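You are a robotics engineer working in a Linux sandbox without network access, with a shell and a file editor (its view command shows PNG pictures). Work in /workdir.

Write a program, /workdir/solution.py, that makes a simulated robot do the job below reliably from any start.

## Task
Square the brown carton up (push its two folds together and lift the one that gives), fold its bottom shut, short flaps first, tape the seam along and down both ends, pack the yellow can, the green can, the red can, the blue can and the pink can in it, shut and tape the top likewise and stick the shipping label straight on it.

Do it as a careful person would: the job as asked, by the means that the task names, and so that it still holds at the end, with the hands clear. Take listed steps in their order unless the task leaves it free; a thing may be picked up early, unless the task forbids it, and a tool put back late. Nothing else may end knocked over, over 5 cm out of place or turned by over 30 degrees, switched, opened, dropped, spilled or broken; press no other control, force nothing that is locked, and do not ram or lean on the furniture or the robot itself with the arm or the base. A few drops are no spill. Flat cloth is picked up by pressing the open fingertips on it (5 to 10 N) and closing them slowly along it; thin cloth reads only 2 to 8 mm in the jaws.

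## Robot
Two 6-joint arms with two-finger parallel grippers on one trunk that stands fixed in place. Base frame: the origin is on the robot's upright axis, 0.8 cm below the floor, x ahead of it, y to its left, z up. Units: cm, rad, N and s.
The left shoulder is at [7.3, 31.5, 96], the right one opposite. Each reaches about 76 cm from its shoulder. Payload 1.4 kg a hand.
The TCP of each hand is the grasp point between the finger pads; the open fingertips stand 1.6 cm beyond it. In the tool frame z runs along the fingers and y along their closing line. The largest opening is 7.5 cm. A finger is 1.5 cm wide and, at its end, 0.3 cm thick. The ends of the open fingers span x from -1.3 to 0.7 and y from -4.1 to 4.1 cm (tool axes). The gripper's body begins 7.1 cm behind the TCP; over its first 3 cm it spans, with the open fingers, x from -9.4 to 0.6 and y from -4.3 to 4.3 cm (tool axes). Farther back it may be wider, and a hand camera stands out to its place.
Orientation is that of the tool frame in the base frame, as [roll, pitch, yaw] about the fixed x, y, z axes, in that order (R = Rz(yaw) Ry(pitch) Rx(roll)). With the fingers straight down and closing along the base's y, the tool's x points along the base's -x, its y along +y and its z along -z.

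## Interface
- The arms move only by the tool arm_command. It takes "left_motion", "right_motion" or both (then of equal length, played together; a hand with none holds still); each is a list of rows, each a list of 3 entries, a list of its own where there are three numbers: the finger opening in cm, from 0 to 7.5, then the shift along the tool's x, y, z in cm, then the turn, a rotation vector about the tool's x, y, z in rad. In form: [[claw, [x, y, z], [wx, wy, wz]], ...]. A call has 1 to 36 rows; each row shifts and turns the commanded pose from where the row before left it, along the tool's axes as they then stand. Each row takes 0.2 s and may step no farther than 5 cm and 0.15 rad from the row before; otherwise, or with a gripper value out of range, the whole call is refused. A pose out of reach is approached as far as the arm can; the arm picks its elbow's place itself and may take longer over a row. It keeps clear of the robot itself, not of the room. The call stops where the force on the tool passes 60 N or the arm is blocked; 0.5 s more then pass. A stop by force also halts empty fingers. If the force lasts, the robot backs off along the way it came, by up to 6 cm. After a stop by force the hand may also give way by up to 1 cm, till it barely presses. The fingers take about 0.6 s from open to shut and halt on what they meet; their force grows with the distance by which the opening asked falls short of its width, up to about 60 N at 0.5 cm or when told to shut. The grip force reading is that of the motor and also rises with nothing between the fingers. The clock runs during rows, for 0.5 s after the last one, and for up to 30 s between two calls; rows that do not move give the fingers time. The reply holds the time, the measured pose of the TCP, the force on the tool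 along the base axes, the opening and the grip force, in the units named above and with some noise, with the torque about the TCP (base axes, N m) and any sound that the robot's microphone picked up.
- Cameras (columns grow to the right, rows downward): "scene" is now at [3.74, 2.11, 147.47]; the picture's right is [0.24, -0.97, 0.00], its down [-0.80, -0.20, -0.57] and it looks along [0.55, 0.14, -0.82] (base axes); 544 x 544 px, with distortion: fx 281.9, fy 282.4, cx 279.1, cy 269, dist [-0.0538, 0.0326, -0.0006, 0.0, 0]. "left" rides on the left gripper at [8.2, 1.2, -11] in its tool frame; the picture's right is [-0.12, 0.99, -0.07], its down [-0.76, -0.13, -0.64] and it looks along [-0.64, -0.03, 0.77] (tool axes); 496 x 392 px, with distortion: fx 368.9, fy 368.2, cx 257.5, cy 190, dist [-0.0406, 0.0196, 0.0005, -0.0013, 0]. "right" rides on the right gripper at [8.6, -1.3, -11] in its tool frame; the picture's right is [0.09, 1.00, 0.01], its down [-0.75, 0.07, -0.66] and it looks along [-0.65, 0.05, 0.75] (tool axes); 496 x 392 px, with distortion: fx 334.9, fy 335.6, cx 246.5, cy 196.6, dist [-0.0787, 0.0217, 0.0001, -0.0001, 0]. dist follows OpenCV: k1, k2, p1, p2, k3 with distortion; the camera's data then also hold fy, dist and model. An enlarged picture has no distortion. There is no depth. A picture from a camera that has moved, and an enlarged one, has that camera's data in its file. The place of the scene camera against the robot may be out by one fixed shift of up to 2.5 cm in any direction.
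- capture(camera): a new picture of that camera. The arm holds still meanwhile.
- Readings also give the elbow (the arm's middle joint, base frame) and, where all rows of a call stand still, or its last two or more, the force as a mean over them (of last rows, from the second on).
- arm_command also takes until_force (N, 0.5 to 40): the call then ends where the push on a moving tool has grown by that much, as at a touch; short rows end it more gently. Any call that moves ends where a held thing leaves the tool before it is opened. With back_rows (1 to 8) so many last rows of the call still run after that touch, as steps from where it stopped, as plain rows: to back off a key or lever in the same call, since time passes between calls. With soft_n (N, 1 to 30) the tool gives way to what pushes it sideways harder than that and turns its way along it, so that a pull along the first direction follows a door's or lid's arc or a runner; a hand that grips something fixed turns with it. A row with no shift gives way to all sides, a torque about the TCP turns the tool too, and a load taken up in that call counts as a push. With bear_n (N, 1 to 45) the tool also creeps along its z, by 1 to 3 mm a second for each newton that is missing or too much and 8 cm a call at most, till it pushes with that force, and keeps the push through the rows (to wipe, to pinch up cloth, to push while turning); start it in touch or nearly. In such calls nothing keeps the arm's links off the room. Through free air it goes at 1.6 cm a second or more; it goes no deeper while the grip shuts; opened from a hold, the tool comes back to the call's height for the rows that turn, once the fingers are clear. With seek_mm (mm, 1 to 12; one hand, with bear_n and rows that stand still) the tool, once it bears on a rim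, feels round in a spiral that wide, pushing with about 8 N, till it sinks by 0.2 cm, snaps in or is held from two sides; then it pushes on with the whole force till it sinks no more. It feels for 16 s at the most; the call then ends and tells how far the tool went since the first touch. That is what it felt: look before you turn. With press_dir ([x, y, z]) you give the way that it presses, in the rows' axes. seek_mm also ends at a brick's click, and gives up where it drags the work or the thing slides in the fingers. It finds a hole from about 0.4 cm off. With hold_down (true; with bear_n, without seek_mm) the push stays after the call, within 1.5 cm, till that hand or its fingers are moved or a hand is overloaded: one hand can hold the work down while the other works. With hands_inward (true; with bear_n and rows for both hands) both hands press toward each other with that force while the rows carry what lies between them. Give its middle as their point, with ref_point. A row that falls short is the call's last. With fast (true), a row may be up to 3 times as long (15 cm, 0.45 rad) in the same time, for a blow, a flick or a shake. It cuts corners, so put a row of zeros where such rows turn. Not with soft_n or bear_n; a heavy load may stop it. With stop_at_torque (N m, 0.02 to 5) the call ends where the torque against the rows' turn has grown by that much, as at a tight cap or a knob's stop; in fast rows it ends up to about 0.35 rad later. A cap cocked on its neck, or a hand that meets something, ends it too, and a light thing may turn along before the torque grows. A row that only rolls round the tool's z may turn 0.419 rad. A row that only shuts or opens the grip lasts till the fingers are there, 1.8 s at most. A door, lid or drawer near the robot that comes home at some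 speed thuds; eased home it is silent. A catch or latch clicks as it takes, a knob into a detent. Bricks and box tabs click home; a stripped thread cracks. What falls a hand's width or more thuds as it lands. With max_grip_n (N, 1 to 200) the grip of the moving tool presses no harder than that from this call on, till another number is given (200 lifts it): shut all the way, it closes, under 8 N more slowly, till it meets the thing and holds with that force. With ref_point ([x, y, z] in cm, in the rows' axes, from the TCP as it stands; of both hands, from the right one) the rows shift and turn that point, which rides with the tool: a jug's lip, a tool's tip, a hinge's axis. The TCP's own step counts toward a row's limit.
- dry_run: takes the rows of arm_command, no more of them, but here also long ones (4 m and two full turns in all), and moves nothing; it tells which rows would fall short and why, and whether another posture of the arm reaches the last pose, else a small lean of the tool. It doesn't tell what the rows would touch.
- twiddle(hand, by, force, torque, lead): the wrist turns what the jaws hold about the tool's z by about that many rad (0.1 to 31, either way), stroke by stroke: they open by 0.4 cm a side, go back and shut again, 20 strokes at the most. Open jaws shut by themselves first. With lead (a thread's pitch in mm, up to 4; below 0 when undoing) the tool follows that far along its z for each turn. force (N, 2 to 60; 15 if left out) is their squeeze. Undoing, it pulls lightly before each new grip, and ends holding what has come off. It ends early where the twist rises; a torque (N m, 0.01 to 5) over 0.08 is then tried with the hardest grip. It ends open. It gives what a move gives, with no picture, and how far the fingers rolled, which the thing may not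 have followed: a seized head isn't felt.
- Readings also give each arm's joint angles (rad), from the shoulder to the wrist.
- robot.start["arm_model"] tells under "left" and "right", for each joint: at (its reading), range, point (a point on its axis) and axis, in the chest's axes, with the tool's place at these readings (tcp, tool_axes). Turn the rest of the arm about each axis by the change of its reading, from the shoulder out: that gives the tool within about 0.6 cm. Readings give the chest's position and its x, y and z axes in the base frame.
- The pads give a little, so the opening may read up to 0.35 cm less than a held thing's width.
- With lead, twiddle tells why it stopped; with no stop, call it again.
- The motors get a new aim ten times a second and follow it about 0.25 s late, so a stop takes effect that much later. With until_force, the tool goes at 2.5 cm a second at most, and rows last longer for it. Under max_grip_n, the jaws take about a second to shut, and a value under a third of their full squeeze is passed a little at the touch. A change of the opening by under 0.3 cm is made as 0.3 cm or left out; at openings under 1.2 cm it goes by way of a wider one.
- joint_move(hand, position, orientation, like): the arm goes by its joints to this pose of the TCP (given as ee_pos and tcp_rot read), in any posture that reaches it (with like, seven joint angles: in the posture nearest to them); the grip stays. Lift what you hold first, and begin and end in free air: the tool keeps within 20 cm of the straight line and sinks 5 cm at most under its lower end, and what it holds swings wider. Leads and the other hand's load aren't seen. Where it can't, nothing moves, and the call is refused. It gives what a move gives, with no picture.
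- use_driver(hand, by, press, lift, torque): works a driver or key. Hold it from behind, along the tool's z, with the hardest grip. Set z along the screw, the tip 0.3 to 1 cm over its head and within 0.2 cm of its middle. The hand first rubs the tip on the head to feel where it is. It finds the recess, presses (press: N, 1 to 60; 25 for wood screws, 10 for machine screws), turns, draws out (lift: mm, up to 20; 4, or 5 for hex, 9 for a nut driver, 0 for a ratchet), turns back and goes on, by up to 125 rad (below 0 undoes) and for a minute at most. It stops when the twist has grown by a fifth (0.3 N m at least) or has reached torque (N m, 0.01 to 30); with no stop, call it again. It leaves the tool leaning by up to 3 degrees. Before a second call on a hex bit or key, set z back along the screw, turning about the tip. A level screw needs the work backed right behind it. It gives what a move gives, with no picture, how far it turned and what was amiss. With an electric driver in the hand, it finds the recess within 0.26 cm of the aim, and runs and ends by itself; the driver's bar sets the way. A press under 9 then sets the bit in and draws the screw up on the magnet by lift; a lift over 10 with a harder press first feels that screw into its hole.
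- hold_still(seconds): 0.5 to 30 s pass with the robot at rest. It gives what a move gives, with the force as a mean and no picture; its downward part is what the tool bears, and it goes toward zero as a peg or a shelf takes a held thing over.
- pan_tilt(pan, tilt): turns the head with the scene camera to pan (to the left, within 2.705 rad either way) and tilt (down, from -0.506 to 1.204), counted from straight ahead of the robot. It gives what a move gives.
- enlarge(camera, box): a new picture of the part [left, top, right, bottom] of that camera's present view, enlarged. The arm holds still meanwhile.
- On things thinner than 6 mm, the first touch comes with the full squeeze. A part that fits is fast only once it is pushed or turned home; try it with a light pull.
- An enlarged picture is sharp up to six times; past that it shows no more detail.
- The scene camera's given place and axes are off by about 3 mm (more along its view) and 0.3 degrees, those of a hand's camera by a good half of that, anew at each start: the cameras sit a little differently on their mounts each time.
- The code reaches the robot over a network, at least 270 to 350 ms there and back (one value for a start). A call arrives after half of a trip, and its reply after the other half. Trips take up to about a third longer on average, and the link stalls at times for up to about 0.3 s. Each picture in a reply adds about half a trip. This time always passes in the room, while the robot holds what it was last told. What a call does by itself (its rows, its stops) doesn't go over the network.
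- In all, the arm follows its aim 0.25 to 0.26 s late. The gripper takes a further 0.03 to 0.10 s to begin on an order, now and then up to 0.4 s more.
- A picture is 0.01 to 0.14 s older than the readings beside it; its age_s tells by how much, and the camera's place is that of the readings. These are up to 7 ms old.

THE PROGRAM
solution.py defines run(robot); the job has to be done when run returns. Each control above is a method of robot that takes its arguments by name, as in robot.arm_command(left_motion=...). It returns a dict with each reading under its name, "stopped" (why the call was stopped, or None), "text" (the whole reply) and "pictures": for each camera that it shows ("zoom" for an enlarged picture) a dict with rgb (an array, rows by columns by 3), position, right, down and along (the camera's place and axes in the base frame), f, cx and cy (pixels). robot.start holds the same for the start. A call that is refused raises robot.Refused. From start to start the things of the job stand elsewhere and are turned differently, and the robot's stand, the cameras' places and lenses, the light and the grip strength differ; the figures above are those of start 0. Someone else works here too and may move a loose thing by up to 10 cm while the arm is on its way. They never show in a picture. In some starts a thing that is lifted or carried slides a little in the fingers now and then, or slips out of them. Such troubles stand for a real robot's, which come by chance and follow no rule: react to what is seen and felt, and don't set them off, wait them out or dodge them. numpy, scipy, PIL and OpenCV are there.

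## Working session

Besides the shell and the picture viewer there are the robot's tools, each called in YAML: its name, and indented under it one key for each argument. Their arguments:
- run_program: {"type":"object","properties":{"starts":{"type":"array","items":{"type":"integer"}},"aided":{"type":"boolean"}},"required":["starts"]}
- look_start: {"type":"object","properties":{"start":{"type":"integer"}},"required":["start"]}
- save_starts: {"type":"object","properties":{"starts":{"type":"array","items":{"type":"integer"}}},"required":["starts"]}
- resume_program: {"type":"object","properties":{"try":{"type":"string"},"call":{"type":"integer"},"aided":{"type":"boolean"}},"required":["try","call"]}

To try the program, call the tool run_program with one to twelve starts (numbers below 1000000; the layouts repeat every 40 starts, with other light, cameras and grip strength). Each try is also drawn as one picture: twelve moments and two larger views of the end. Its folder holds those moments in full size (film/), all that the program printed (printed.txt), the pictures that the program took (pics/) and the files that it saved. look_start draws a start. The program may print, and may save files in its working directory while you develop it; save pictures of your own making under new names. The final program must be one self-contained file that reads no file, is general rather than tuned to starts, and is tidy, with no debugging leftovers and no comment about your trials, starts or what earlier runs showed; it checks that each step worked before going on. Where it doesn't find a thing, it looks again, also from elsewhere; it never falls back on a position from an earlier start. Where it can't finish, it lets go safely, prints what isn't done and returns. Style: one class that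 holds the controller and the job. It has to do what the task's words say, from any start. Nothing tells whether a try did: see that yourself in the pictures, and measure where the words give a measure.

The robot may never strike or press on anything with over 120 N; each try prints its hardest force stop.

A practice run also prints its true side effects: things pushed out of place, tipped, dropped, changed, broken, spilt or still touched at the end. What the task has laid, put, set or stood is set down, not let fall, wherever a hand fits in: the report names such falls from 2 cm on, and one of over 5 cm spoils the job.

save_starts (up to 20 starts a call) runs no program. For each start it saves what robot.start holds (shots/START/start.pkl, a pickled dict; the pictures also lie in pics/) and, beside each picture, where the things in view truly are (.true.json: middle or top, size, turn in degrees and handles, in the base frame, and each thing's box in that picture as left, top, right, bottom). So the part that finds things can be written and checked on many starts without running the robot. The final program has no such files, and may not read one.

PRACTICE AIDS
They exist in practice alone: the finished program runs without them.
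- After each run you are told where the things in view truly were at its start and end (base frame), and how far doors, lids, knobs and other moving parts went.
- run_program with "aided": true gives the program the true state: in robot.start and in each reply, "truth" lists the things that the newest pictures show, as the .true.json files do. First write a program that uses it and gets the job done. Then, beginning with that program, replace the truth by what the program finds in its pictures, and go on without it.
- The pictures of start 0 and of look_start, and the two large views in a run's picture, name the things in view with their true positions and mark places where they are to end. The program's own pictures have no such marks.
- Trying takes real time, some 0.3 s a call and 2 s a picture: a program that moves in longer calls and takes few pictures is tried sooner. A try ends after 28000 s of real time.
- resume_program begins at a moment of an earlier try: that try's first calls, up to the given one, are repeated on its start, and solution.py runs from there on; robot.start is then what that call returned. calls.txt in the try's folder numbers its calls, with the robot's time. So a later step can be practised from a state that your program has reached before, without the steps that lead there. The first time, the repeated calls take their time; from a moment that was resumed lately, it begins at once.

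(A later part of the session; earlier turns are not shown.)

run_program:
  starts: [120,121,123,124,127,130,131,139,147,148]
  aided: true

```text
start 120: the program ran to its end; ended at 528 s after 262 calls; force stops 0; side effects: none; picture: runs/095_start120/film.png
truly, at the start (base frame, cm): brown carton middle [52.3, 9.5, 74.9], turned -113.0 degrees; yellow can middle [70.8, 23.1, 78.9], turned -8.0 degrees; brown carton inside top [47.7, 11.4, 82.6], turned -113.0 degrees; green can middle [45.0, 26.5, 78.9], turned 112.0 degrees; red can middle [62.0, 33.4, 78.9], turned -85.0 degrees; blue can middle [42.1, 44.9, 78.9], turned -5.0 degrees; pink can middle [60.7, 46.1, 78.9], turned 63.0 degrees; brown carton back bottom flap middle [37.8, -0.7, 75.9], turned to 0.0 degrees (shut 90.0, open 0.0); brown carton right bottom flap middle [37.0, -3.6, 75.2], turned to -0.0 degrees (shut 90.0, open 0.0); brown carton back wall middle [46.5, -4.3, 75.9], turned to 178.0 degrees (shut 90.0, open 0.0); brown carton front bottom flap middle [43.6, 13.1, 74.9], turned to 0.0 degrees (shut 90.0, open 0.0); brown carton left bottom flap middle [45.2, 15.7, 75.6], turned to 0.0 degrees (shut 90.0, open 0.0); brown carton back top flap middle [55.1, -8.0, 75.9], turned to 0.0 degrees (shut 90.0, open 0.0); brown carton left wall middle [53.5, 12.2, 75.6], turned to 2.0 degrees (shut 90.0, open 0.0); brown carton front top flap middle [60.9, 5.8, 74.9], turned to 0.0 degrees (shut 90.0, open 0.0); brown carton left top flap middle [61.8, 8.8, 75.6], turned to 0.0 degrees (shut 90.0, open 0.0)
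truly, at the end (base frame, cm): brown carton middle [34.6, 2.3, 87.9], turned -98.0 degrees; yellow can middle [70.8, 23.1, 78.9], turned -8.0 degrees; brown carton inside top [42.2, 1.2, 92.9], turned -98.0 degrees; green can middle [50.7, 43.6, 78.9], turned 112.0 degrees; red can middle [62.0, 33.4, 78.9], turned -85.0 degrees; blue can middle [42.1, 44.9, 78.9], turned -5.0 degrees; pink can middle [60.7, 46.1, 78.9], turned 63.0 degrees; shipping label middle [74.8, -23.0, 82.3], turned -119.0 degrees; red tape gun middle [47.3, -33.6, 77.7], turned -20.0 degrees
truly, parts that move: brown carton back bottom flap turns from 90 (shut) to 0 (open) degrees: 0 at the start, -14.2 to 19 on the way, -1.7 at the end; brown carton right bottom flap turns from 90 (shut) to 0 (open) degrees: -0 at the start, -7.2 to 102.4 on the way, 56.6 at the end; brown carton back wall turns from 90 (shut) to 0 (open) degrees: 178 at the start, 45 to 178 on the way, 92.8 at the end; brown carton front bottom flap turns from 90 (shut) to 0 (open) degrees: 0 at the start, -13.2 to 0.4 on the way, -1.4 at the end; brown carton left bottom flap turns from 90 (shut) to 0 (open) degrees: 0 at the start, -0.5 to 104.4 on the way, 57.4 at the end; brown carton back top flap turns from 90 (shut) to 0 (open) degrees: 0 at the start, 0 to 1.9 on the way, 1.4 at the end; brown carton left wall turns from 90 (shut) to 0 (open) degrees: 2 at the start, 2 to 135 on the way, 87.2 at the end; brown carton front top flap turns from 90 (shut) to 0 (open) degrees: 0 at the start, -4 to 1.8 on the way, -3.5 at the end
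Trying again: the fold does not give.
Trying again: a short flap does not go down.
Trying again: the fingers missed a flap.
Stopped: a short flap does not go down. Not done: folding its bottom shut, taping the bottom, turning the carton over, packing the cans, folding the top shut, taping the top, putting the tape gun back, sticking the label on.

start 121: the program ran to its end; ended at 1092 s after 502 calls; force stops 0; side effects: none; picture: runs/095_start121/film.png
truly, at the start (base frame, cm): brown carton middle [36.1, 5.3, 74.5], turned -75.0 degrees; yellow can middle [44.6, 42.0, 78.8], turned 10.0 degrees; brown carton inside top [31.3, 4.0, 82.2], turned -75.0 degrees; green can middle [54.4, 36.8, 78.8], turned 45.0 degrees; red can middle [36.0, 34.3, 78.8], turned -176.0 degrees; blue can middle [57.5, 14.4, 78.8], turned 140.0 degrees; pink can middle [21.4, 27.6, 78.8], turned -117.0 degrees; shipping label middle [55.8, -27.5, 81.9], turned -105.0 degrees; brown carton front bottom flap middle [27.0, 2.9, 74.5], turned to 0.0 degrees (shut 90.0, open 0.0); brown carton left bottom flap middle [26.6, 5.9, 75.2], turned to 0.0 degrees (shut 90.0, open 0.0); brown carton back bottom flap middle [30.9, -11.6, 75.5], turned to 0.0 degrees (shut 90.0, open 0.0); brown carton left wall middle [35.3, 8.2, 75.2], turned to 2.0 degrees (shut 90.0, open 0.0); brown carton back wall middle [39.9, -9.2, 75.5], turned to 178.0 degrees (shut 90.0, open 0.0); brown carton left top flap middle [44.0, 10.5, 75.2], turned to 0.0 degrees (shut 90.0, open 0.0); brown carton front top flap middle [45.1, 7.7, 74.5], turned to 0.0 degrees (shut 90.0, open 0.0); brown carton back top flap middle [49.0, -6.8, 75.5], turned to 0.0 degrees (shut 90.0, open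 0.0)
truly, at the end (base frame, cm): brown carton middle [39.7, -3.2, 80.1], turned -175.0 degrees; yellow can middle [44.6, 1.9, 79.5], turned -121.0 degrees; brown carton inside top [39.1, 4.5, 75.2], turned -175.0 degrees; green can middle [38.5, 1.0, 79.1], turned -138.0 degrees; red can middle [31.6, 0.2, 79.5], turned 52.0 degrees; blue can middle [41.6, 8.9, 79.5], turned 175.0 degrees; pink can middle [34.0, 7.7, 79.5], turned 138.0 degrees; shipping label middle [55.8, -27.5, 81.9], turned -105.0 degrees; red tape gun middle [34.1, -34.1, 77.3], turned -70.0 degrees; brown carton back top flap middle [37.7, 12.1, 89.5], turned to -1.3 degrees (shut 90.0, open 0.0)
truly, parts that move: brown carton front bottom flap turns from 90 (shut) to 0 (open) degrees: 0 at the start, -13.7 to 90.5 on the way, 90 at the end; brown carton left bottom flap turns from 90 (shut) to 0 (open) degrees: 0 at the start, 0 to 162 on the way, 89.7 at the end; brown carton back bottom flap turns from 90 (shut) to 0 (open) degrees: 0 at the start, -12.3 to 90.5 on the way, 90 at the end; brown carton left wall turns from 90 (shut) to 0 (open) degrees: 2 at the start, 2 to 135 on the way, 87.4 at the end; brown carton back wall turns from 90 (shut) to 0 (open) degrees: 178 at the start, 45 to 178 on the way, 92.6 at the end; brown carton left top flap turns from 90 (shut) to 0 (open) degrees: 0 at the start, -1 to 99 on the way, 58.8 at the end; brown carton front top flap turns from 90 (shut) to 0 (open) degrees: 0 at the start, -13.1 to 20 on the way, -1.5 at the end; brown carton back top flap turns from 90 (shut) to 0 (open) degrees: 0 at the start, -12.8 to 1.4 on the way, -1.3 at the end
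Trying again: a move failed: out of reach.
Trying again: a move failed: out of reach.
Stopped: a move failed: out of reach. Not done: folding the top shut, taping the top, putting the tape gun back, sticking the label on.

start 123: the program ran to its end; ended at 1248 s after 542 calls; force stops 0; side effects: none; picture: runs/095_start123/film.png
truly, at the start (base frame, cm): brown carton middle [39.9, 15.5, 74.3], turned -94.0 degrees; yellow can middle [30.1, 47.1, 78.6], turned 27.0 degrees; brown carton inside top [34.9, 15.8, 82.0], turned -94.0 degrees; green can middle [57.2, 35.0, 78.6], turned -155.0 degrees; red can middle [44.7, 58.0, 78.6], turned 126.0 degrees; pink can middle [40.9, 37.7, 78.6], turned -18.0 degrees; shipping label middle [64.4, -17.0, 81.6], turned -91.0 degrees; red tape gun middle [46.1, -28.9, 77.0], turned -121.0 degrees; brown carton left bottom flap middle [31.1, 19.1, 74.9], turned to 0.0 degrees (shut 90.0, open 0.0); brown carton front bottom flap middle [30.5, 16.1, 74.3], turned to 0.0 degrees (shut 90.0, open 0.0); brown carton right wall middle [38.7, -2.5, 74.6], turned to 2.0 degrees (shut 90.0, open 0.0); brown carton left wall middle [40.1, 18.5, 74.9], turned to 2.0 degrees (shut 90.0, open 0.0); brown carton right top flap middle [47.7, -3.1, 74.6], turned to -0.0 degrees (shut 90.0, open 0.0); label feeder middle [67.0, -17.0, 77.9], turned -91.0 degrees; brown carton back wall middle [38.9, 0.5, 75.2], turned to 178.0 degrees (shut 90.0, open 0.0); brown carton back top flap middle [48.3, -0.1, 75.2], turned to 0.0 degrees (shut 90.0, open 0.0)
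truly, at the end (base frame, cm): brown carton middle [44.4, -0.9, 79.9], turned -159.0 degrees; yellow can middle [47.7, 5.1, 79.3], turned 88.0 degrees; brown carton inside top [41.6, 6.2, 74.9], turned -159.0 degrees; green can middle [42.2, 2.2, 79.0], turned -77.0 degrees; red can middle [35.8, -0.4, 79.3], turned -75.0 degrees; blue can middle [43.2, 11.4, 79.3], turned -128.0 degrees; pink can middle [35.9, 8.2, 79.3], turned -25.0 degrees; shipping label middle [42.3, 3.2, 85.6], turned -68.0 degrees; red tape gun middle [45.8, -28.5, 77.0], turned -122.0 degrees
truly, parts that move: brown carton left bottom flap turns from 90 (shut) to 0 (open) degrees: 0 at the start, -0.5 to 163.1 on the way, 89.7 at the end; brown carton front bottom flap turns from 90 (shut) to 0 (open) degrees: 0 at the start, -13.4 to 90.5 on the way, 90 at the end; brown carton right wall turns from 90 (shut) to 0 (open) degrees: 2 at the start, 2 to 135 on the way, 87.4 at the end; brown carton left wall turns from 90 (shut) to 0 (open) degrees: 2 at the start, 2 to 135 on the way, 87.4 at the end; brown carton right top flap turns from 90 (shut) to 0 (open) degrees: -0 at the start, -0 to 98 on the way, 89.9 at the end; brown carton back wall turns from 90 (shut) to 0 (open) degrees: 178 at the start, 45 to 178 on the way, 92.6 at the end; brown carton back top flap turns from 90 (shut) to 0 (open) degrees: 0 at the start, -13.7 to 90.3 on the way, 90.2 at the end; brown carton back bottom flap turns from 90 (shut) to 0 (open) degrees: 0 at the start, -12.4 to 90.4 on the way, 90 at the end
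Trying again: the fold does not give.
The carton is packed, taped and labelled.

start 124: the program ran to its end; ended at 1108 s after 525 calls; force stops 0; side effects: order label is still touched; picture: runs/095_start124/film.png
truly, at the start (base frame, cm): brown carton middle [44.4, 3.4, 73.3], turned -74.0 degrees; yellow can middle [65.2, 25.2, 77.4], turned 109.0 degrees; brown carton inside top [39.7, 2.0, 81.0], turned -74.0 degrees; green can middle [46.4, 25.7, 77.4], turned -167.0 degrees; red can middle [43.1, 51.0, 77.4], turned -74.0 degrees; blue can middle [43.5, 36.7, 77.4], turned 105.0 degrees; pink can middle [65.1, 2.0, 77.4], turned -148.0 degrees; shipping label middle [59.0, -32.7, 80.7], turned -112.0 degrees; red tape gun middle [36.8, -39.0, 76.1], turned -72.0 degrees; brown carton left bottom flap middle [35.0, 3.7, 74.0], turned to 0.0 degrees (shut 90.0, open 0.0); brown carton left wall middle [43.6, 6.3, 74.0], turned to 2.0 degrees (shut 90.0, open 0.0); brown carton right bottom flap middle [40.9, -16.4, 73.6], turned to -0.0 degrees (shut 90.0, open 0.0); brown carton back bottom flap middle [39.6, -13.6, 74.2], turned to 0.0 degrees (shut 90.0, open 0.0); brown carton front bottom flap middle [35.4, 0.7, 73.3], turned to 0.0 degrees (shut 90.0, open 0.0); brown carton left top flap middle [52.2, 8.8, 74.0], turned to 0.0 degrees (shut 90.0, open 0.0); label feeder middle [61.4, -33.7, 76.9], turned -112.0 degrees
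truly, at the end (base frame, cm): brown carton middle [38.7, -6.7, 78.9], turned 163.0 degrees; shipping label middle [33.0, -48.8, 98.1], turned 138.0 degrees; red tape gun middle [36.1, -40.5, 76.1], turned -70.0 degrees
truly, parts that move: brown carton left bottom flap turns from 90 (shut) to 0 (open) degrees: 0 at the start, -0.4 to 162.6 on the way, 89.7 at the end; brown carton left wall turns from 90 (shut) to 0 (open) degrees: 2 at the start, 2 to 135 on the way, 87.4 at the end; brown carton right bottom flap turns from 90 (shut) to 0 (open) degrees: -0 at the start, -7 to 161.2 on the way, 89.7 at the end; brown carton back bottom flap turns from 90 (shut) to 0 (open) degrees: 0 at the start, -14.3 to 90.4 on the way, 90 at the end; brown carton front bottom flap turns from 90 (shut) to 0 (open) degrees: 0 at the start, -12.4 to 90.5 on the way, 90 at the end; brown carton left top flap turns from 90 (shut) to 0 (open) degrees: 0 at the start, -0.4 to 101.3 on the way, 90 at the end; brown carton back wall turns from 90 (shut) to 0 (open) degrees: 178 at the start, 45 to 178 on the way, 92.6 at the end; brown carton front top flap turns from 90 (shut) to 0 (open) degrees: 0 at the start, -13.1 to 90.5 on the way, 90.3 at the end
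Trying again: the blue can slipped out of the hand.
Stopped: the right arm does not reach. Not done: sticking the label on.

start 127: the program ran to its end; ended at 1074 s after 480 calls; force stops 0; side effects: none; picture: runs/095_start127/film.png
truly, at the start (base frame, cm): brown carton middle [49.4, 20.3, 73.4], turned -84.0 degrees; yellow can middle [48.7, 48.4, 77.8], turned -160.0 degrees; brown carton inside top [44.4, 19.8, 81.0], turned -84.0 degrees; green can middle [66.0, 38.5, 77.8], turned 158.0 degrees; red can middle [66.9, 28.9, 77.8], turned -152.0 degrees; blue can middle [48.6, 56.9, 77.8], turned -87.0 degrees; pink can middle [63.0, 48.5, 77.8], turned 120.0 degrees; shipping label middle [65.7, -23.8, 80.7], turned -84.0 degrees; red tape gun middle [48.3, -24.7, 76.1], turned -114.0 degrees; brown carton left bottom flap middle [40.1, 22.4, 74.0], turned to 0.0 degrees (shut 90.0, open 0.0); label feeder middle [68.3, -23.6, 76.9], turned -84.0 degrees; brown carton front bottom flap middle [40.0, 19.4, 73.4], turned to 0.0 degrees (shut 90.0, open 0.0); brown carton right bottom flap middle [42.2, 1.5, 73.6], turned to -0.0 degrees (shut 90.0, open 0.0); brown carton left wall middle [49.1, 23.3, 74.0], turned to 2.0 degrees (shut 90.0, open 0.0); brown carton back bottom flap middle [41.5, 4.5, 74.3], turned to 0.0 degrees (shut 90.0, open 0.0); brown carton right wall middle [51.1, 2.4, 73.6], turned to 2.0 degrees (shut 90.0, open 0.0)
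truly, at the end (base frame, cm): brown carton middle [42.7, -2.4, 78.9], turned -173.0 degrees; yellow can middle [47.3, 2.3, 78.6], turned 137.0 degrees; brown carton inside top [41.8, 5.3, 74.0], turned -173.0 degrees; green can middle [41.4, 2.0, 78.2], turned -174.0 degrees; red can middle [34.4, 0.4, 78.6], turned 36.0 degrees; blue can middle [43.3, 8.7, 78.5], turned -154.0 degrees; pink can middle [36.2, 8.6, 78.6], turned -118.0 degrees; shipping label middle [65.7, -23.8, 80.7], turned -84.0 degrees; red tape gun middle [48.8, -24.7, 76.1], turned -115.0 degrees; brown carton back top flap middle [40.3, 12.0, 88.2], turned to 12.7 degrees (shut 90.0, open 0.0)
truly, parts that move: brown carton left bottom flap turns from 90 (shut) to 0 (open) degrees: 0 at the start, -0.4 to 162.5 on the way, 89.7 at the end; brown carton front bottom flap turns from 90 (shut) to 0 (open) degrees: 0 at the start, -13.3 to 90.6 on the way, 90 at the end; brown carton right bottom flap turns from 90 (shut) to 0 (open) degrees: -0 at the start, -6.6 to 161.2 on the way, 89.7 at the end; brown carton left wall turns from 90 (shut) to 0 (open) degrees: 2 at the start, 2 to 135 on the way, 87.4 at the end; brown carton back bottom flap turns from 90 (shut) to 0 (open) degrees: 0 at the start, -12.3 to 90.5 on the way, 90 at the end; brown carton right wall turns from 90 (shut) to 0 (open) degrees: 2 at the start, 2 to 135 on the way, 87.4 at the end; brown carton back wall turns from 90 (shut) to 0 (open) degrees: 178 at the start, 45 to 178 on the way, 92.6 at the end; brown carton right top flap turns from 90 (shut) to 0 (open) degrees: -0 at the start, -25.9 to 1.5 on the way, -12.1 at the end
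Trying again: a short flap does not fold.
Trying again: the carton does not follow the hands.
Stopped: the carton does not follow the hands. Not done: folding the top shut, taping the top, putting the tape gun back, sticking the label on.

start 130: the program ran to its end; ended at 1326 s after 606 calls; force stops 0; side effects: none; picture: runs/095_start130/film.png
truly, at the start (base frame, cm): brown carton middle [35.3, 6.3, 74.7], turned -106.0 degrees; yellow can middle [48.3, 29.4, 78.7], turned -94.0 degrees; brown carton inside top [30.5, 7.7, 82.4], turned -106.0 degrees; green can middle [35.8, 22.8, 78.7], turned -119.0 degrees; red can middle [61.5, 20.9, 78.7], turned 72.0 degrees; blue can middle [52.0, 38.3, 78.7], turned 172.0 degrees; pink can middle [39.4, 46.6, 78.7], turned 101.0 degrees; shipping label middle [45.6, -38.4, 82.0], turned -56.0 degrees; brown carton back bottom flap middle [22.0, -5.5, 75.6], turned to 0.0 degrees (shut 90.0, open 0.0); brown carton back wall middle [31.0, -8.1, 75.6], turned to 178.0 degrees (shut 90.0, open 0.0); brown carton front bottom flap middle [26.3, 8.9, 74.7], turned to 0.0 degrees (shut 90.0, open 0.0); brown carton left bottom flap middle [27.5, 11.7, 75.4], turned to 0.0 degrees (shut 90.0, open 0.0); brown carton left wall middle [36.1, 9.1, 75.4], turned to 2.0 degrees (shut 90.0, open 0.0); brown carton back top flap middle [40.0, -10.8, 75.6], turned to 0.0 degrees (shut 90.0, open 0.0); brown carton front top flap middle [44.3, 3.6, 74.7], turned to 0.0 degrees (shut 90.0, open 0.0); brown carton left top flap middle [44.7, 6.6, 75.4], turned to 0.0 degrees (shut 90.0, open 0.0)
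truly, at the end (base frame, cm): brown carton middle [27.8, -8.4, 80.3], turned 135.0 degrees; yellow can middle [35.8, -9.0, 79.4], turned 146.0 degrees; green can middle [30.4, -5.0, 79.0], turned 93.0 degrees; red can middle [25.3, 0.1, 79.4], turned 118.0 degrees; blue can middle [38.2, -2.3, 79.4], turned 73.0 degrees; pink can middle [32.3, 3.0, 79.4], turned 7.0 degrees; shipping label middle [45.6, -38.4, 82.0], turned -56.0 degrees; red tape gun middle [28.1, -36.7, 77.4], turned -86.0 degrees; label feeder middle [47.8, -37.0, 78.3], turned -56.0 degrees
truly, parts that move: brown carton back bottom flap turns from 90 (shut) to 0 (open) degrees: 0 at the start, -12.5 to 90.5 on the way, 90 at the end; brown carton back wall turns from 90 (shut) to 0 (open) degrees: 178 at the start, 45 to 178 on the way, 92.6 at the end; brown carton front bottom flap turns from 90 (shut) to 0 (open) degrees: 0 at the start, -13.4 to 90.5 on the way, 90 at the end; brown carton left bottom flap turns from 90 (shut) to 0 (open) degrees: 0 at the start, -0.1 to 162.5 on the way, 89.7 at the end; brown carton left wall turns from 90 (shut) to 0 (open) degrees: 2 at the start, 2 to 135 on the way, 87.4 at the end; brown carton back top flap turns from 90 (shut) to 0 (open) degrees: 0 at the start, -13.2 to 10.5 on the way, 1 at the end; brown carton front top flap turns from 90 (shut) to 0 (open) degrees: 0 at the start, -13.5 to 11.5 on the way, 0.7 at the end; brown carton left top flap turns from 90 (shut) to 0 (open) degrees: 0 at the start, -1.2 to 103.4 on the way, 61.4 at the end
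Trying again: the fold does not give.
Trying again: the tape was not cut.
Trying again: a long flap does not fold.
Trying again: a short flap does not fold.
Stopped: the right arm finds no free way. Not done: folding the top shut, taping the top, putting the tape gun back, sticking the label on.

start 131: the program ran to its end; ended at 1134 s after 538 calls; force stops 0; side effects: none; picture: runs/095_start131/film.png
truly, at the start (base frame, cm): brown carton middle [31.3, 9.9, 73.2], turned -74.0 degrees; yellow can middle [58.6, 5.2, 77.2], turned 13.0 degrees; brown carton inside top [26.5, 8.5, 80.9], turned -74.0 degrees; green can middle [59.2, 35.5, 77.2], turned 51.0 degrees; red can middle [59.4, 19.7, 77.2], turned -120.0 degrees; blue can middle [60.9, -5.7, 77.2], turned 31.0 degrees; pink can middle [40.9, 32.3, 77.2], turned -34.0 degrees; shipping label middle [60.5, -36.2, 80.6], turned -74.0 degrees; red tape gun middle [39.1, -42.7, 75.9], turned -75.0 degrees; brown carton left wall middle [30.4, 12.8, 73.9], turned to 2.0 degrees (shut 90.0, open 0.0); brown carton left top flap middle [39.1, 15.3, 73.9], turned to 0.0 degrees (shut 90.0, open 0.0); brown carton left bottom flap middle [21.8, 10.3, 73.9], turned to 0.0 degrees (shut 90.0, open 0.0); brown carton front top flap middle [40.3, 12.5, 73.2], turned to 0.0 degrees (shut 90.0, open 0.0); brown carton front bottom flap middle [22.2, 7.3, 73.2], turned to 0.0 degrees (shut 90.0, open 0.0); brown carton back wall middle [35.4, -4.5, 74.1], turned to 178.0 degrees (shut 90.0, open 0.0); brown carton back top flap middle [44.4, -1.9, 74.1], turned to 0.0 degrees (shut 90.0, open 0.0)
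truly, at the end (base frame, cm): brown carton middle [40.1, -2.4, 78.8], turned -177.0 degrees; yellow can middle [45.5, 3.1, 77.9], turned 69.0 degrees; brown carton inside top [39.7, 5.3, 73.8], turned -177.0 degrees; green can middle [39.6, 2.4, 77.5], turned 84.0 degrees; red can middle [32.2, 1.6, 77.9], turned -76.0 degrees; blue can middle [42.2, 8.8, 77.9], turned 83.0 degrees; pink can middle [34.5, 8.5, 77.9], turned -60.0 degrees; shipping label middle [60.5, -36.2, 80.6], turned -74.0 degrees; red tape gun middle [38.6, -43.3, 75.9], turned -75.0 degrees; brown carton back top flap middle [38.6, 13.0, 88.2], turned to -1.3 degrees (shut 90.0, open 0.0)
truly, parts that move: brown carton left wall turns from 90 (shut) to 0 (open) degrees: 2 at the start, 2 to 135 on the way, 87.5 at the end; brown carton left top flap turns from 90 (shut) to 0 (open) degrees: 0 at the start, -1.2 to 103.9 on the way, 61.6 at the end; brown carton left bottom flap turns from 90 (shut) to 0 (open) degrees: 0 at the start, 0 to 162.9 on the way, 89.7 at the end; brown carton front top flap turns from 90 (shut) to 0 (open) degrees: 0 at the start, -13.1 to 14.3 on the way, -2 at the end; brown carton front bottom flap turns from 90 (shut) to 0 (open) degrees: 0 at the start, -12.8 to 90.4 on the way, 90 at the end; brown carton back wall turns from 90 (shut) to 0 (open) degrees: 178 at the start, 45 to 178 on the way, 92.5 at the end; brown carton back top flap turns from 90 (shut) to 0 (open) degrees: 0 at the start, -12.8 to 1.2 on the way, -1.3 at the end; brown carton back bottom flap turns from 90 (shut) to 0 (open) degrees: 0 at the start, -12.1 to 90.4 on the way, 90 at the end
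Trying again: the carton does not stay open.
Trying again: a long flap does not fold.
Trying again: a move failed: out of reach.
Stopped: a move failed: out of reach. Not done: folding the top shut, taping the top, putting the tape gun back, sticking the label on.

start 139: the program ran to its end; ended at 538 s after 271 calls; force stops 0; side effects: none; picture: runs/095_start139/film.png
truly, at the start (base frame, cm): brown carton middle [45.9, 1.6, 74.5], turned -95.0 degrees; yellow can middle [52.4, 33.9, 78.7], turned 72.0 degrees; brown carton inside top [41.0, 2.0, 82.1], turned -95.0 degrees; green can middle [39.0, 21.6, 78.7], turned -72.0 degrees; red can middle [26.9, 20.3, 78.7], turned 88.0 degrees; blue can middle [26.4, 32.4, 78.7], turned 17.0 degrees; pink can middle [41.0, 28.8, 78.7], turned -141.0 degrees; shipping label middle [45.3, -37.5, 81.8], turned -120.0 degrees; red tape gun middle [24.7, -37.5, 77.2], turned -88.0 degrees; label feeder middle [47.6, -38.8, 78.0], turned -120.0 degrees; brown carton left bottom flap middle [37.3, 5.4, 75.1], turned to 0.0 degrees (shut 90.0, open 0.0); brown carton front bottom flap middle [36.6, 2.5, 74.5], turned to 0.0 degrees (shut 90.0, open 0.0); brown carton left wall middle [46.2, 4.6, 75.1], turned to 2.0 degrees (shut 90.0, open 0.0); brown carton right bottom flap middle [35.3, -15.5, 74.7], turned to -0.0 degrees (shut 90.0, open 0.0); brown carton back bottom flap middle [35.2, -12.5, 75.4], turned to 0.0 degrees (shut 90.0, open 0.0); brown carton right wall middle [44.2, -16.4, 74.7], turned to 2.0 degrees (shut 90.0, open 0.0)
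truly, at the end (base frame, cm): brown carton middle [37.9, -7.1, 87.4], turned -17.0 degrees; yellow can middle [52.4, 33.9, 78.7], turned 72.0 degrees; brown carton inside top [40.1, 0.3, 92.4], turned -17.0 degrees; green can middle [29.1, 44.2, 78.7], turned -62.0 degrees; red can middle [39.2, 44.7, 78.7], turned 108.0 degrees; blue can middle [26.4, 32.4, 78.7], turned 17.0 degrees; pink can middle [41.4, 34.3, 78.7], turned 89.0 degrees; shipping label middle [45.3, -37.5, 81.8], turned -120.0 degrees; red tape gun middle [24.7, -37.5, 77.2], turned -88.0 degrees; label feeder middle [47.6, -38.8, 78.0], turned -120.0 degrees
truly, parts that move: brown carton left bottom flap turns from 90 (shut) to 0 (open) degrees: 0 at the start, -0.6 to 163.1 on the way, 94.3 at the end; brown carton front bottom flap turns from 90 (shut) to 0 (open) degrees: 0 at the start, -14 to 90.4 on the way, 53.2 at the end; brown carton left wall turns from 90 (shut) to 0 (open) degrees: 2 at the start, 2 to 135 on the way, 87.4 at the end; brown carton right bottom flap turns from 90 (shut) to 0 (open) degrees: -0 at the start, -7.2 to 160.4 on the way, 93.7 at the end; brown carton back bottom flap turns from 90 (shut) to 0 (open) degrees: 0 at the start, -12.3 to 90.4 on the way, 49 at the end; brown carton right wall turns from 90 (shut) to 0 (open) degrees: 2 at the start, 2 to 135 on the way, 87.4 at the end; brown carton back wall turns from 90 (shut) to 0 (open) degrees: 178 at the start, 45 to 178 on the way, 92.6 at the end; brown carton back top flap turns from 90 (shut) to 0 (open) degrees: 0 at the start, 0 to 1.2 on the way, 1 at the end
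Trying again: a move failed: out of reach.
Trying again: a move failed: out of reach.
Stopped: a move failed: out of reach. Not done: taping the bottom, turning the carton over, packing the cans, folding the top shut, taping the top, putting the tape gun back, sticking the label on.

start 147: the program ran to its end; ended at 1249 s after 565 calls; force stops 0; side effects: none; picture: runs/095_start147/film.png
truly, at the start (base frame, cm): brown carton middle [46.6, -6.9, 74.2], turned -67.0 degrees; yellow can middle [36.9, 13.2, 78.8], turned -40.0 degrees; brown carton inside top [42.0, -8.9, 81.9], turned -67.0 degrees; green can middle [35.2, 26.0, 78.8], turned -24.0 degrees; red can middle [54.0, 25.0, 78.8], turned -5.0 degrees; blue can middle [66.6, 4.2, 78.8], turned 120.0 degrees; pink can middle [69.4, -7.7, 78.8], turned -137.0 degrees; shipping label middle [57.8, -38.7, 81.5], turned -127.0 degrees; brown carton left bottom flap middle [37.1, -7.7, 74.9], turned to 0.0 degrees (shut 90.0, open 0.0); brown carton front bottom flap middle [37.9, -10.7, 74.2], turned to 0.0 degrees (shut 90.0, open 0.0); brown carton left wall middle [45.4, -4.2, 74.9], turned to 2.0 degrees (shut 90.0, open 0.0); brown carton back bottom flap middle [43.9, -24.4, 75.1], turned to 0.0 degrees (shut 90.0, open 0.0); brown carton back wall middle [52.5, -20.7, 75.1], turned to 178.0 degrees (shut 90.0, open 0.0); brown carton left top flap middle [53.6, -0.6, 74.9], turned to 0.0 degrees (shut 90.0, open 0.0); brown carton front top flap middle [55.2, -3.2, 74.2], turned to 0.0 degrees (shut 90.0, open 0.0); brown carton back top flap middle [61.1, -17.0, 75.1], turned to 0.0 degrees (shut 90.0, open 0.0)
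truly, at the end (base frame, cm): brown carton middle [39.7, -7.1, 79.8], turned 165.0 degrees; yellow can middle [45.7, -3.9, 79.5], turned 39.0 degrees; green can middle [39.9, -3.0, 79.1], turned 47.0 degrees; red can middle [33.2, -1.4, 79.5], turned 12.0 degrees; blue can middle [45.3, 3.4, 79.5], turned 10.0 degrees; pink can middle [38.1, 5.1, 79.5], turned -161.0 degrees; shipping label middle [40.1, -2.2, 85.6], turned -103.0 degrees; red tape gun middle [41.2, -42.8, 76.9], turned -68.0 degrees; label feeder middle [59.8, -40.2, 77.8], turned -128.0 degrees
truly, parts that move: brown carton left bottom flap turns from 90 (shut) to 0 (open) degrees: 0 at the start, -0.5 to 162.2 on the way, 89.7 at the end; brown carton front bottom flap turns from 90 (shut) to 0 (open) degrees: 0 at the start, -12.7 to 90.4 on the way, 90 at the end; brown carton left wall turns from 90 (shut) to 0 (open) degrees: 2 at the start, 2 to 135 on the way, 87.4 at the end; brown carton back bottom flap turns from 90 (shut) to 0 (open) degrees: 0 at the start, -13.1 to 90.5 on the way, 90 at the end; brown carton back wall turns from 90 (shut) to 0 (open) degrees: 178 at the start, 45 to 178 on the way, 92.6 at the end; brown carton left top flap turns from 90 (shut) to 0 (open) degrees: 0 at the start, -0.6 to 94.5 on the way, 89.9 at the end; brown carton front top flap turns from 90 (shut) to 0 (open) degrees: 0 at the start, -13.2 to 90.4 on the way, 90.2 at the end; brown carton back top flap turns from 90 (shut) to 0 (open) degrees: 0 at the start, -12.8 to 90.3 on the way, 90.2 at the end
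Trying again: the pink can slipped out of the hand.
The carton is packed, taped and labelled.

start 148: the program ran to its end; ended at 1052 s after 492 calls; force stops 0; side effects: none; picture: runs/095_start148/film.png
truly, at the start (base frame, cm): brown carton middle [48.3, -7.0, 73.3], turned -96.0 degrees; yellow can middle [56.3, 20.6, 77.6], turned 149.0 degrees; brown carton inside top [43.4, -6.5, 80.9], turned -96.0 degrees; green can middle [42.2, 32.6, 77.6], turned -127.0 degrees; red can middle [63.7, 13.4, 77.6], turned -14.0 degrees; blue can middle [67.1, -2.8, 77.6], turned -79.0 degrees; pink can middle [36.5, 23.3, 77.6], turned -97.0 degrees; brown carton front bottom flap middle [39.0, -6.1, 73.3], turned to 0.0 degrees (shut 90.0, open 0.0); brown carton back bottom flap middle [37.5, -21.0, 74.2], turned to 0.0 degrees (shut 90.0, open 0.0); brown carton left bottom flap middle [39.7, -3.1, 73.9], turned to 0.0 degrees (shut 90.0, open 0.0); brown carton left wall middle [48.6, -4.0, 73.9], turned to 2.0 degrees (shut 90.0, open 0.0); brown carton back wall middle [46.9, -21.9, 74.2], turned to 178.0 degrees (shut 90.0, open 0.0); brown carton left top flap middle [57.6, -4.9, 73.9], turned to 0.0 degrees (shut 90.0, open 0.0); brown carton front top flap middle [57.7, -8.0, 73.3], turned to 0.0 degrees (shut 90.0, open 0.0); brown carton back top flap middle [56.2, -22.9, 74.2], turned to 0.0 degrees (shut 90.0, open 0.0)
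truly, at the end (base frame, cm): brown carton middle [39.9, -2.4, 78.8], turned 177.0 degrees; yellow can middle [44.7, 2.1, 78.3], turned 38.0 degrees; brown carton inside top [40.2, 5.3, 73.9], turned 177.0 degrees; green can middle [39.4, 2.2, 78.0], turned -18.0 degrees; red can middle [32.4, 2.1, 78.3], turned 135.0 degrees; blue can middle [43.4, 9.5, 78.3], turned 0.0 degrees; pink can middle [35.8, 10.0, 78.3], turned -89.0 degrees; shipping label middle [55.8, -53.5, 80.6], turned -96.0 degrees; red tape gun middle [39.0, -48.6, 76.0], turned -92.0 degrees; label feeder middle [58.4, -53.7, 76.8], turned -96.0 degrees; brown carton back top flap middle [40.0, 13.1, 88.2], turned to -1.3 degrees (shut 90.0, open 0.0)
truly, parts that move: brown carton front bottom flap turns from 90 (shut) to 0 (open) degrees: 0 at the start, -13.7 to 90.5 on the way, 90.2 at the end; brown carton back bottom flap turns from 90 (shut) to 0 (open) degrees: 0 at the start, -12.9 to 90.5 on the way, 90.2 at the end; brown carton left bottom flap turns from 90 (shut) to 0 (open) degrees: 0 at the start, -0.7 to 163.2 on the way, 89.9 at the end; brown carton left wall turns from 90 (shut) to 0 (open) degrees: 2 at the start, 2 to 135 on the way, 87.4 at the end; brown carton back wall turns from 90 (shut) to 0 (open) degrees: 178 at the start, 45 to 178 on the way, 92.6 at the end; brown carton left top flap turns from 90 (shut) to 0 (open) degrees: 0 at the start, -1 to 1.5 on the way, 1.4 at the end; brown carton front top flap turns from 90 (shut) to 0 (open) degrees: 0 at the start, -12.9 to 1.9 on the way, -1.3 at the end; brown carton back top flap turns from 90 (shut) to 0 (open) degrees: 0 at the start, -13.9 to 1.1 on the way, -1.3 at the end
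Trying again: a move failed: out of reach.
Trying again: a move failed: out of reach.
Stopped: a move failed: out of reach. Not done: folding the top shut, taping the top, putting the tape gun back, sticking the label on.
```

```bash
cd /workdir && wc -l src/*.py && ls runs | tail -12 && for s in 121 148 131; do echo "== $s"; grep -n "TROUBLE\|CHECKPOINT" runs/095_start$s/log.txt | cut -c1-160; done
```

```text
   193 src/00_head.py
   249 src/10_motion.py
   173 src/20_calib.py
   226 src/30_eyes.py
   132 src/40_cans.py
   167 src/50_square.py
   250 src/55_fold.py
   123 src/60_tape.py
    77 src/70_label.py
   114 src/90_run.py
    30 src/constants.py
    57 src/dev.py
    74 src/helpers.py
     4 src/init.py
    97 src/shapes.py
  1966 total
093_start97
094_start83
095_start120
095_start121
095_start123
095_start124
095_start127
095_start130
095_start131
095_start139
095_start147
095_start148
== 121
39:[104] CHECKPOINT lay_carton_open  t 155.5
54:[146] CHECKPOINT room t 272.1
63:[161] CHECKPOINT stand_carton_up  t 308.1
66:[171] CHECKPOINT true_carton_up  t 334.8
70:[182] CHECKPOINT fold_bottom_short_flaps  t 359.0
82:[209] CHECKPOINT fold_bottom_long_flaps  t 425.9
97:[236] CHECKPOINT tape  t 485.5
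124:[279] CHECKPOINT turn_carton_over  t 590.4
131:[290] CHECKPOINT turn_carton  t 625.2
134:[299] CHECKPOINT pack_can yellow t 646.5
141:[313] CHECKPOINT pack_can green t 677.0
148:[327] CHECKPOINT pack_can red t 709.4
155:[341] CHECKPOINT pack_can blue t 741.6
164:[364] CHECKPOINT pack_can pink t 795.5
171:[378] CHECKPOINT shut_top  t 825.0
178:[396] CHECKPOINT splayed t 875.4
193:[417] CHECKPOINT shorts t 920.3
196:[423] TROUBLE a move failed: out of reach
205:[437] CHECKPOINT shut_top  t 953.8
208:[447] CHECKPOINT splayed t 982.6
212:[453] TROUBLE a move failed: out of reach
223:[469] CHECKPOINT shut_top  t 1018.3
226:[479] CHECKPOINT splayed t 1048.0
233:[491] TROUBLE a move failed: out of reach
237:[502] CHECKPOINT end t 1091.6
== 148
37:[103] CHECKPOINT lay_carton_open  t 146.9
50:[133] CHECKPOINT room t 229.4
59:[148] CHECKPOINT stand_carton_up  t 262.8
62:[158] CHECKPOINT true_carton_up  t 289.4
66:[169] CHECKPOINT fold_bottom_short_flaps  t 312.7
78:[196] CHECKPOINT fold_bottom_long_flaps  t 379.4
94:[224] CHECKPOINT tape  t 439.2
119:[265] CHECKPOINT turn_carton_over  t 540.2
126:[276] CHECKPOINT turn_carton  t 574.6
129:[285] CHECKPOINT pack_can yellow t 596.1
137:[301] CHECKPOINT pack_can green t 628.4
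144:[315] CHECKPOINT pack_can red t 656.9
155:[346] CHECKPOINT pack_can blue t 726.9
172:[391] CHECKPOINT pack_can pink t 832.5
179:[405] CHECKPOINT shut_top  t 858.6
185:[422] CHECKPOINT splayed t 906.1
187:[425] TROUBLE a move failed: out of reach
198:[440] CHECKPOINT shut_top  t 937.1
201:[450] CHECKPOINT splayed t 965.0
203:[453] TROUBLE a move failed: out of reach
215:[469] CHECKPOINT shut_top  t 993.4
218:[479] CHECKPOINT splayed t 1021.1
220:[482] TROUBLE a move failed: out of reach
224:[492] CHECKPOINT end t 1052.2
== 131
39:[104] CHECKPOINT lay_carton_open  t 141.2
50:[128] CHECKPOINT room t 214.6
59:[143] TROUBLE the carton does not stay open
68:[157] CHECKPOINT lay_carton_open  t 266.7
75:[165] CHECKPOINT room t 288.5
84:[180] CHECKPOINT stand_carton_up  t 321.7
87:[190] CHECKPOINT true_carton_up  t 347.3
91:[201] CHECKPOINT fold_bottom_short_flaps  t 371.7
103:[228] CHECKPOINT fold_bottom_long_flaps  t 437.8
119:[256] CHECKPOINT tape  t 497.6
147:[300] CHECKPOINT turn_carton_over  t 603.1
154:[311] CHECKPOINT turn_carton  t 636.9
157:[320] CHECKPOINT pack_can yellow t 658.7
164:[334] CHECKPOINT pack_can green t 686.9
173:[356] CHECKPOINT pack_can red t 731.9
180:[370] CHECKPOINT pack_can blue t 760.4
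190:[395] CHECKPOINT pack_can pink t 814.9
197:[409] CHECKPOINT shut_top  t 842.3
203:[427] CHECKPOINT splayed t 893.7
218:[448] CHECKPOINT shorts t 940.1
229:[460] TROUBLE a long flap does not fold
236:[473] CHECKPOINT shut_top  t 986.8
243:[491] CHECKPOINT splayed t 1038.8
247:[497] TROUBLE a move failed: out of reach
258:[512] CHECKPOINT shut_top  t 1072.0
261:[522] CHECKPOINT splayed t 1100.3
265:[528] TROUBLE a move failed: out of reach
269:[538] CHECKPOINT end t 1133.4
```

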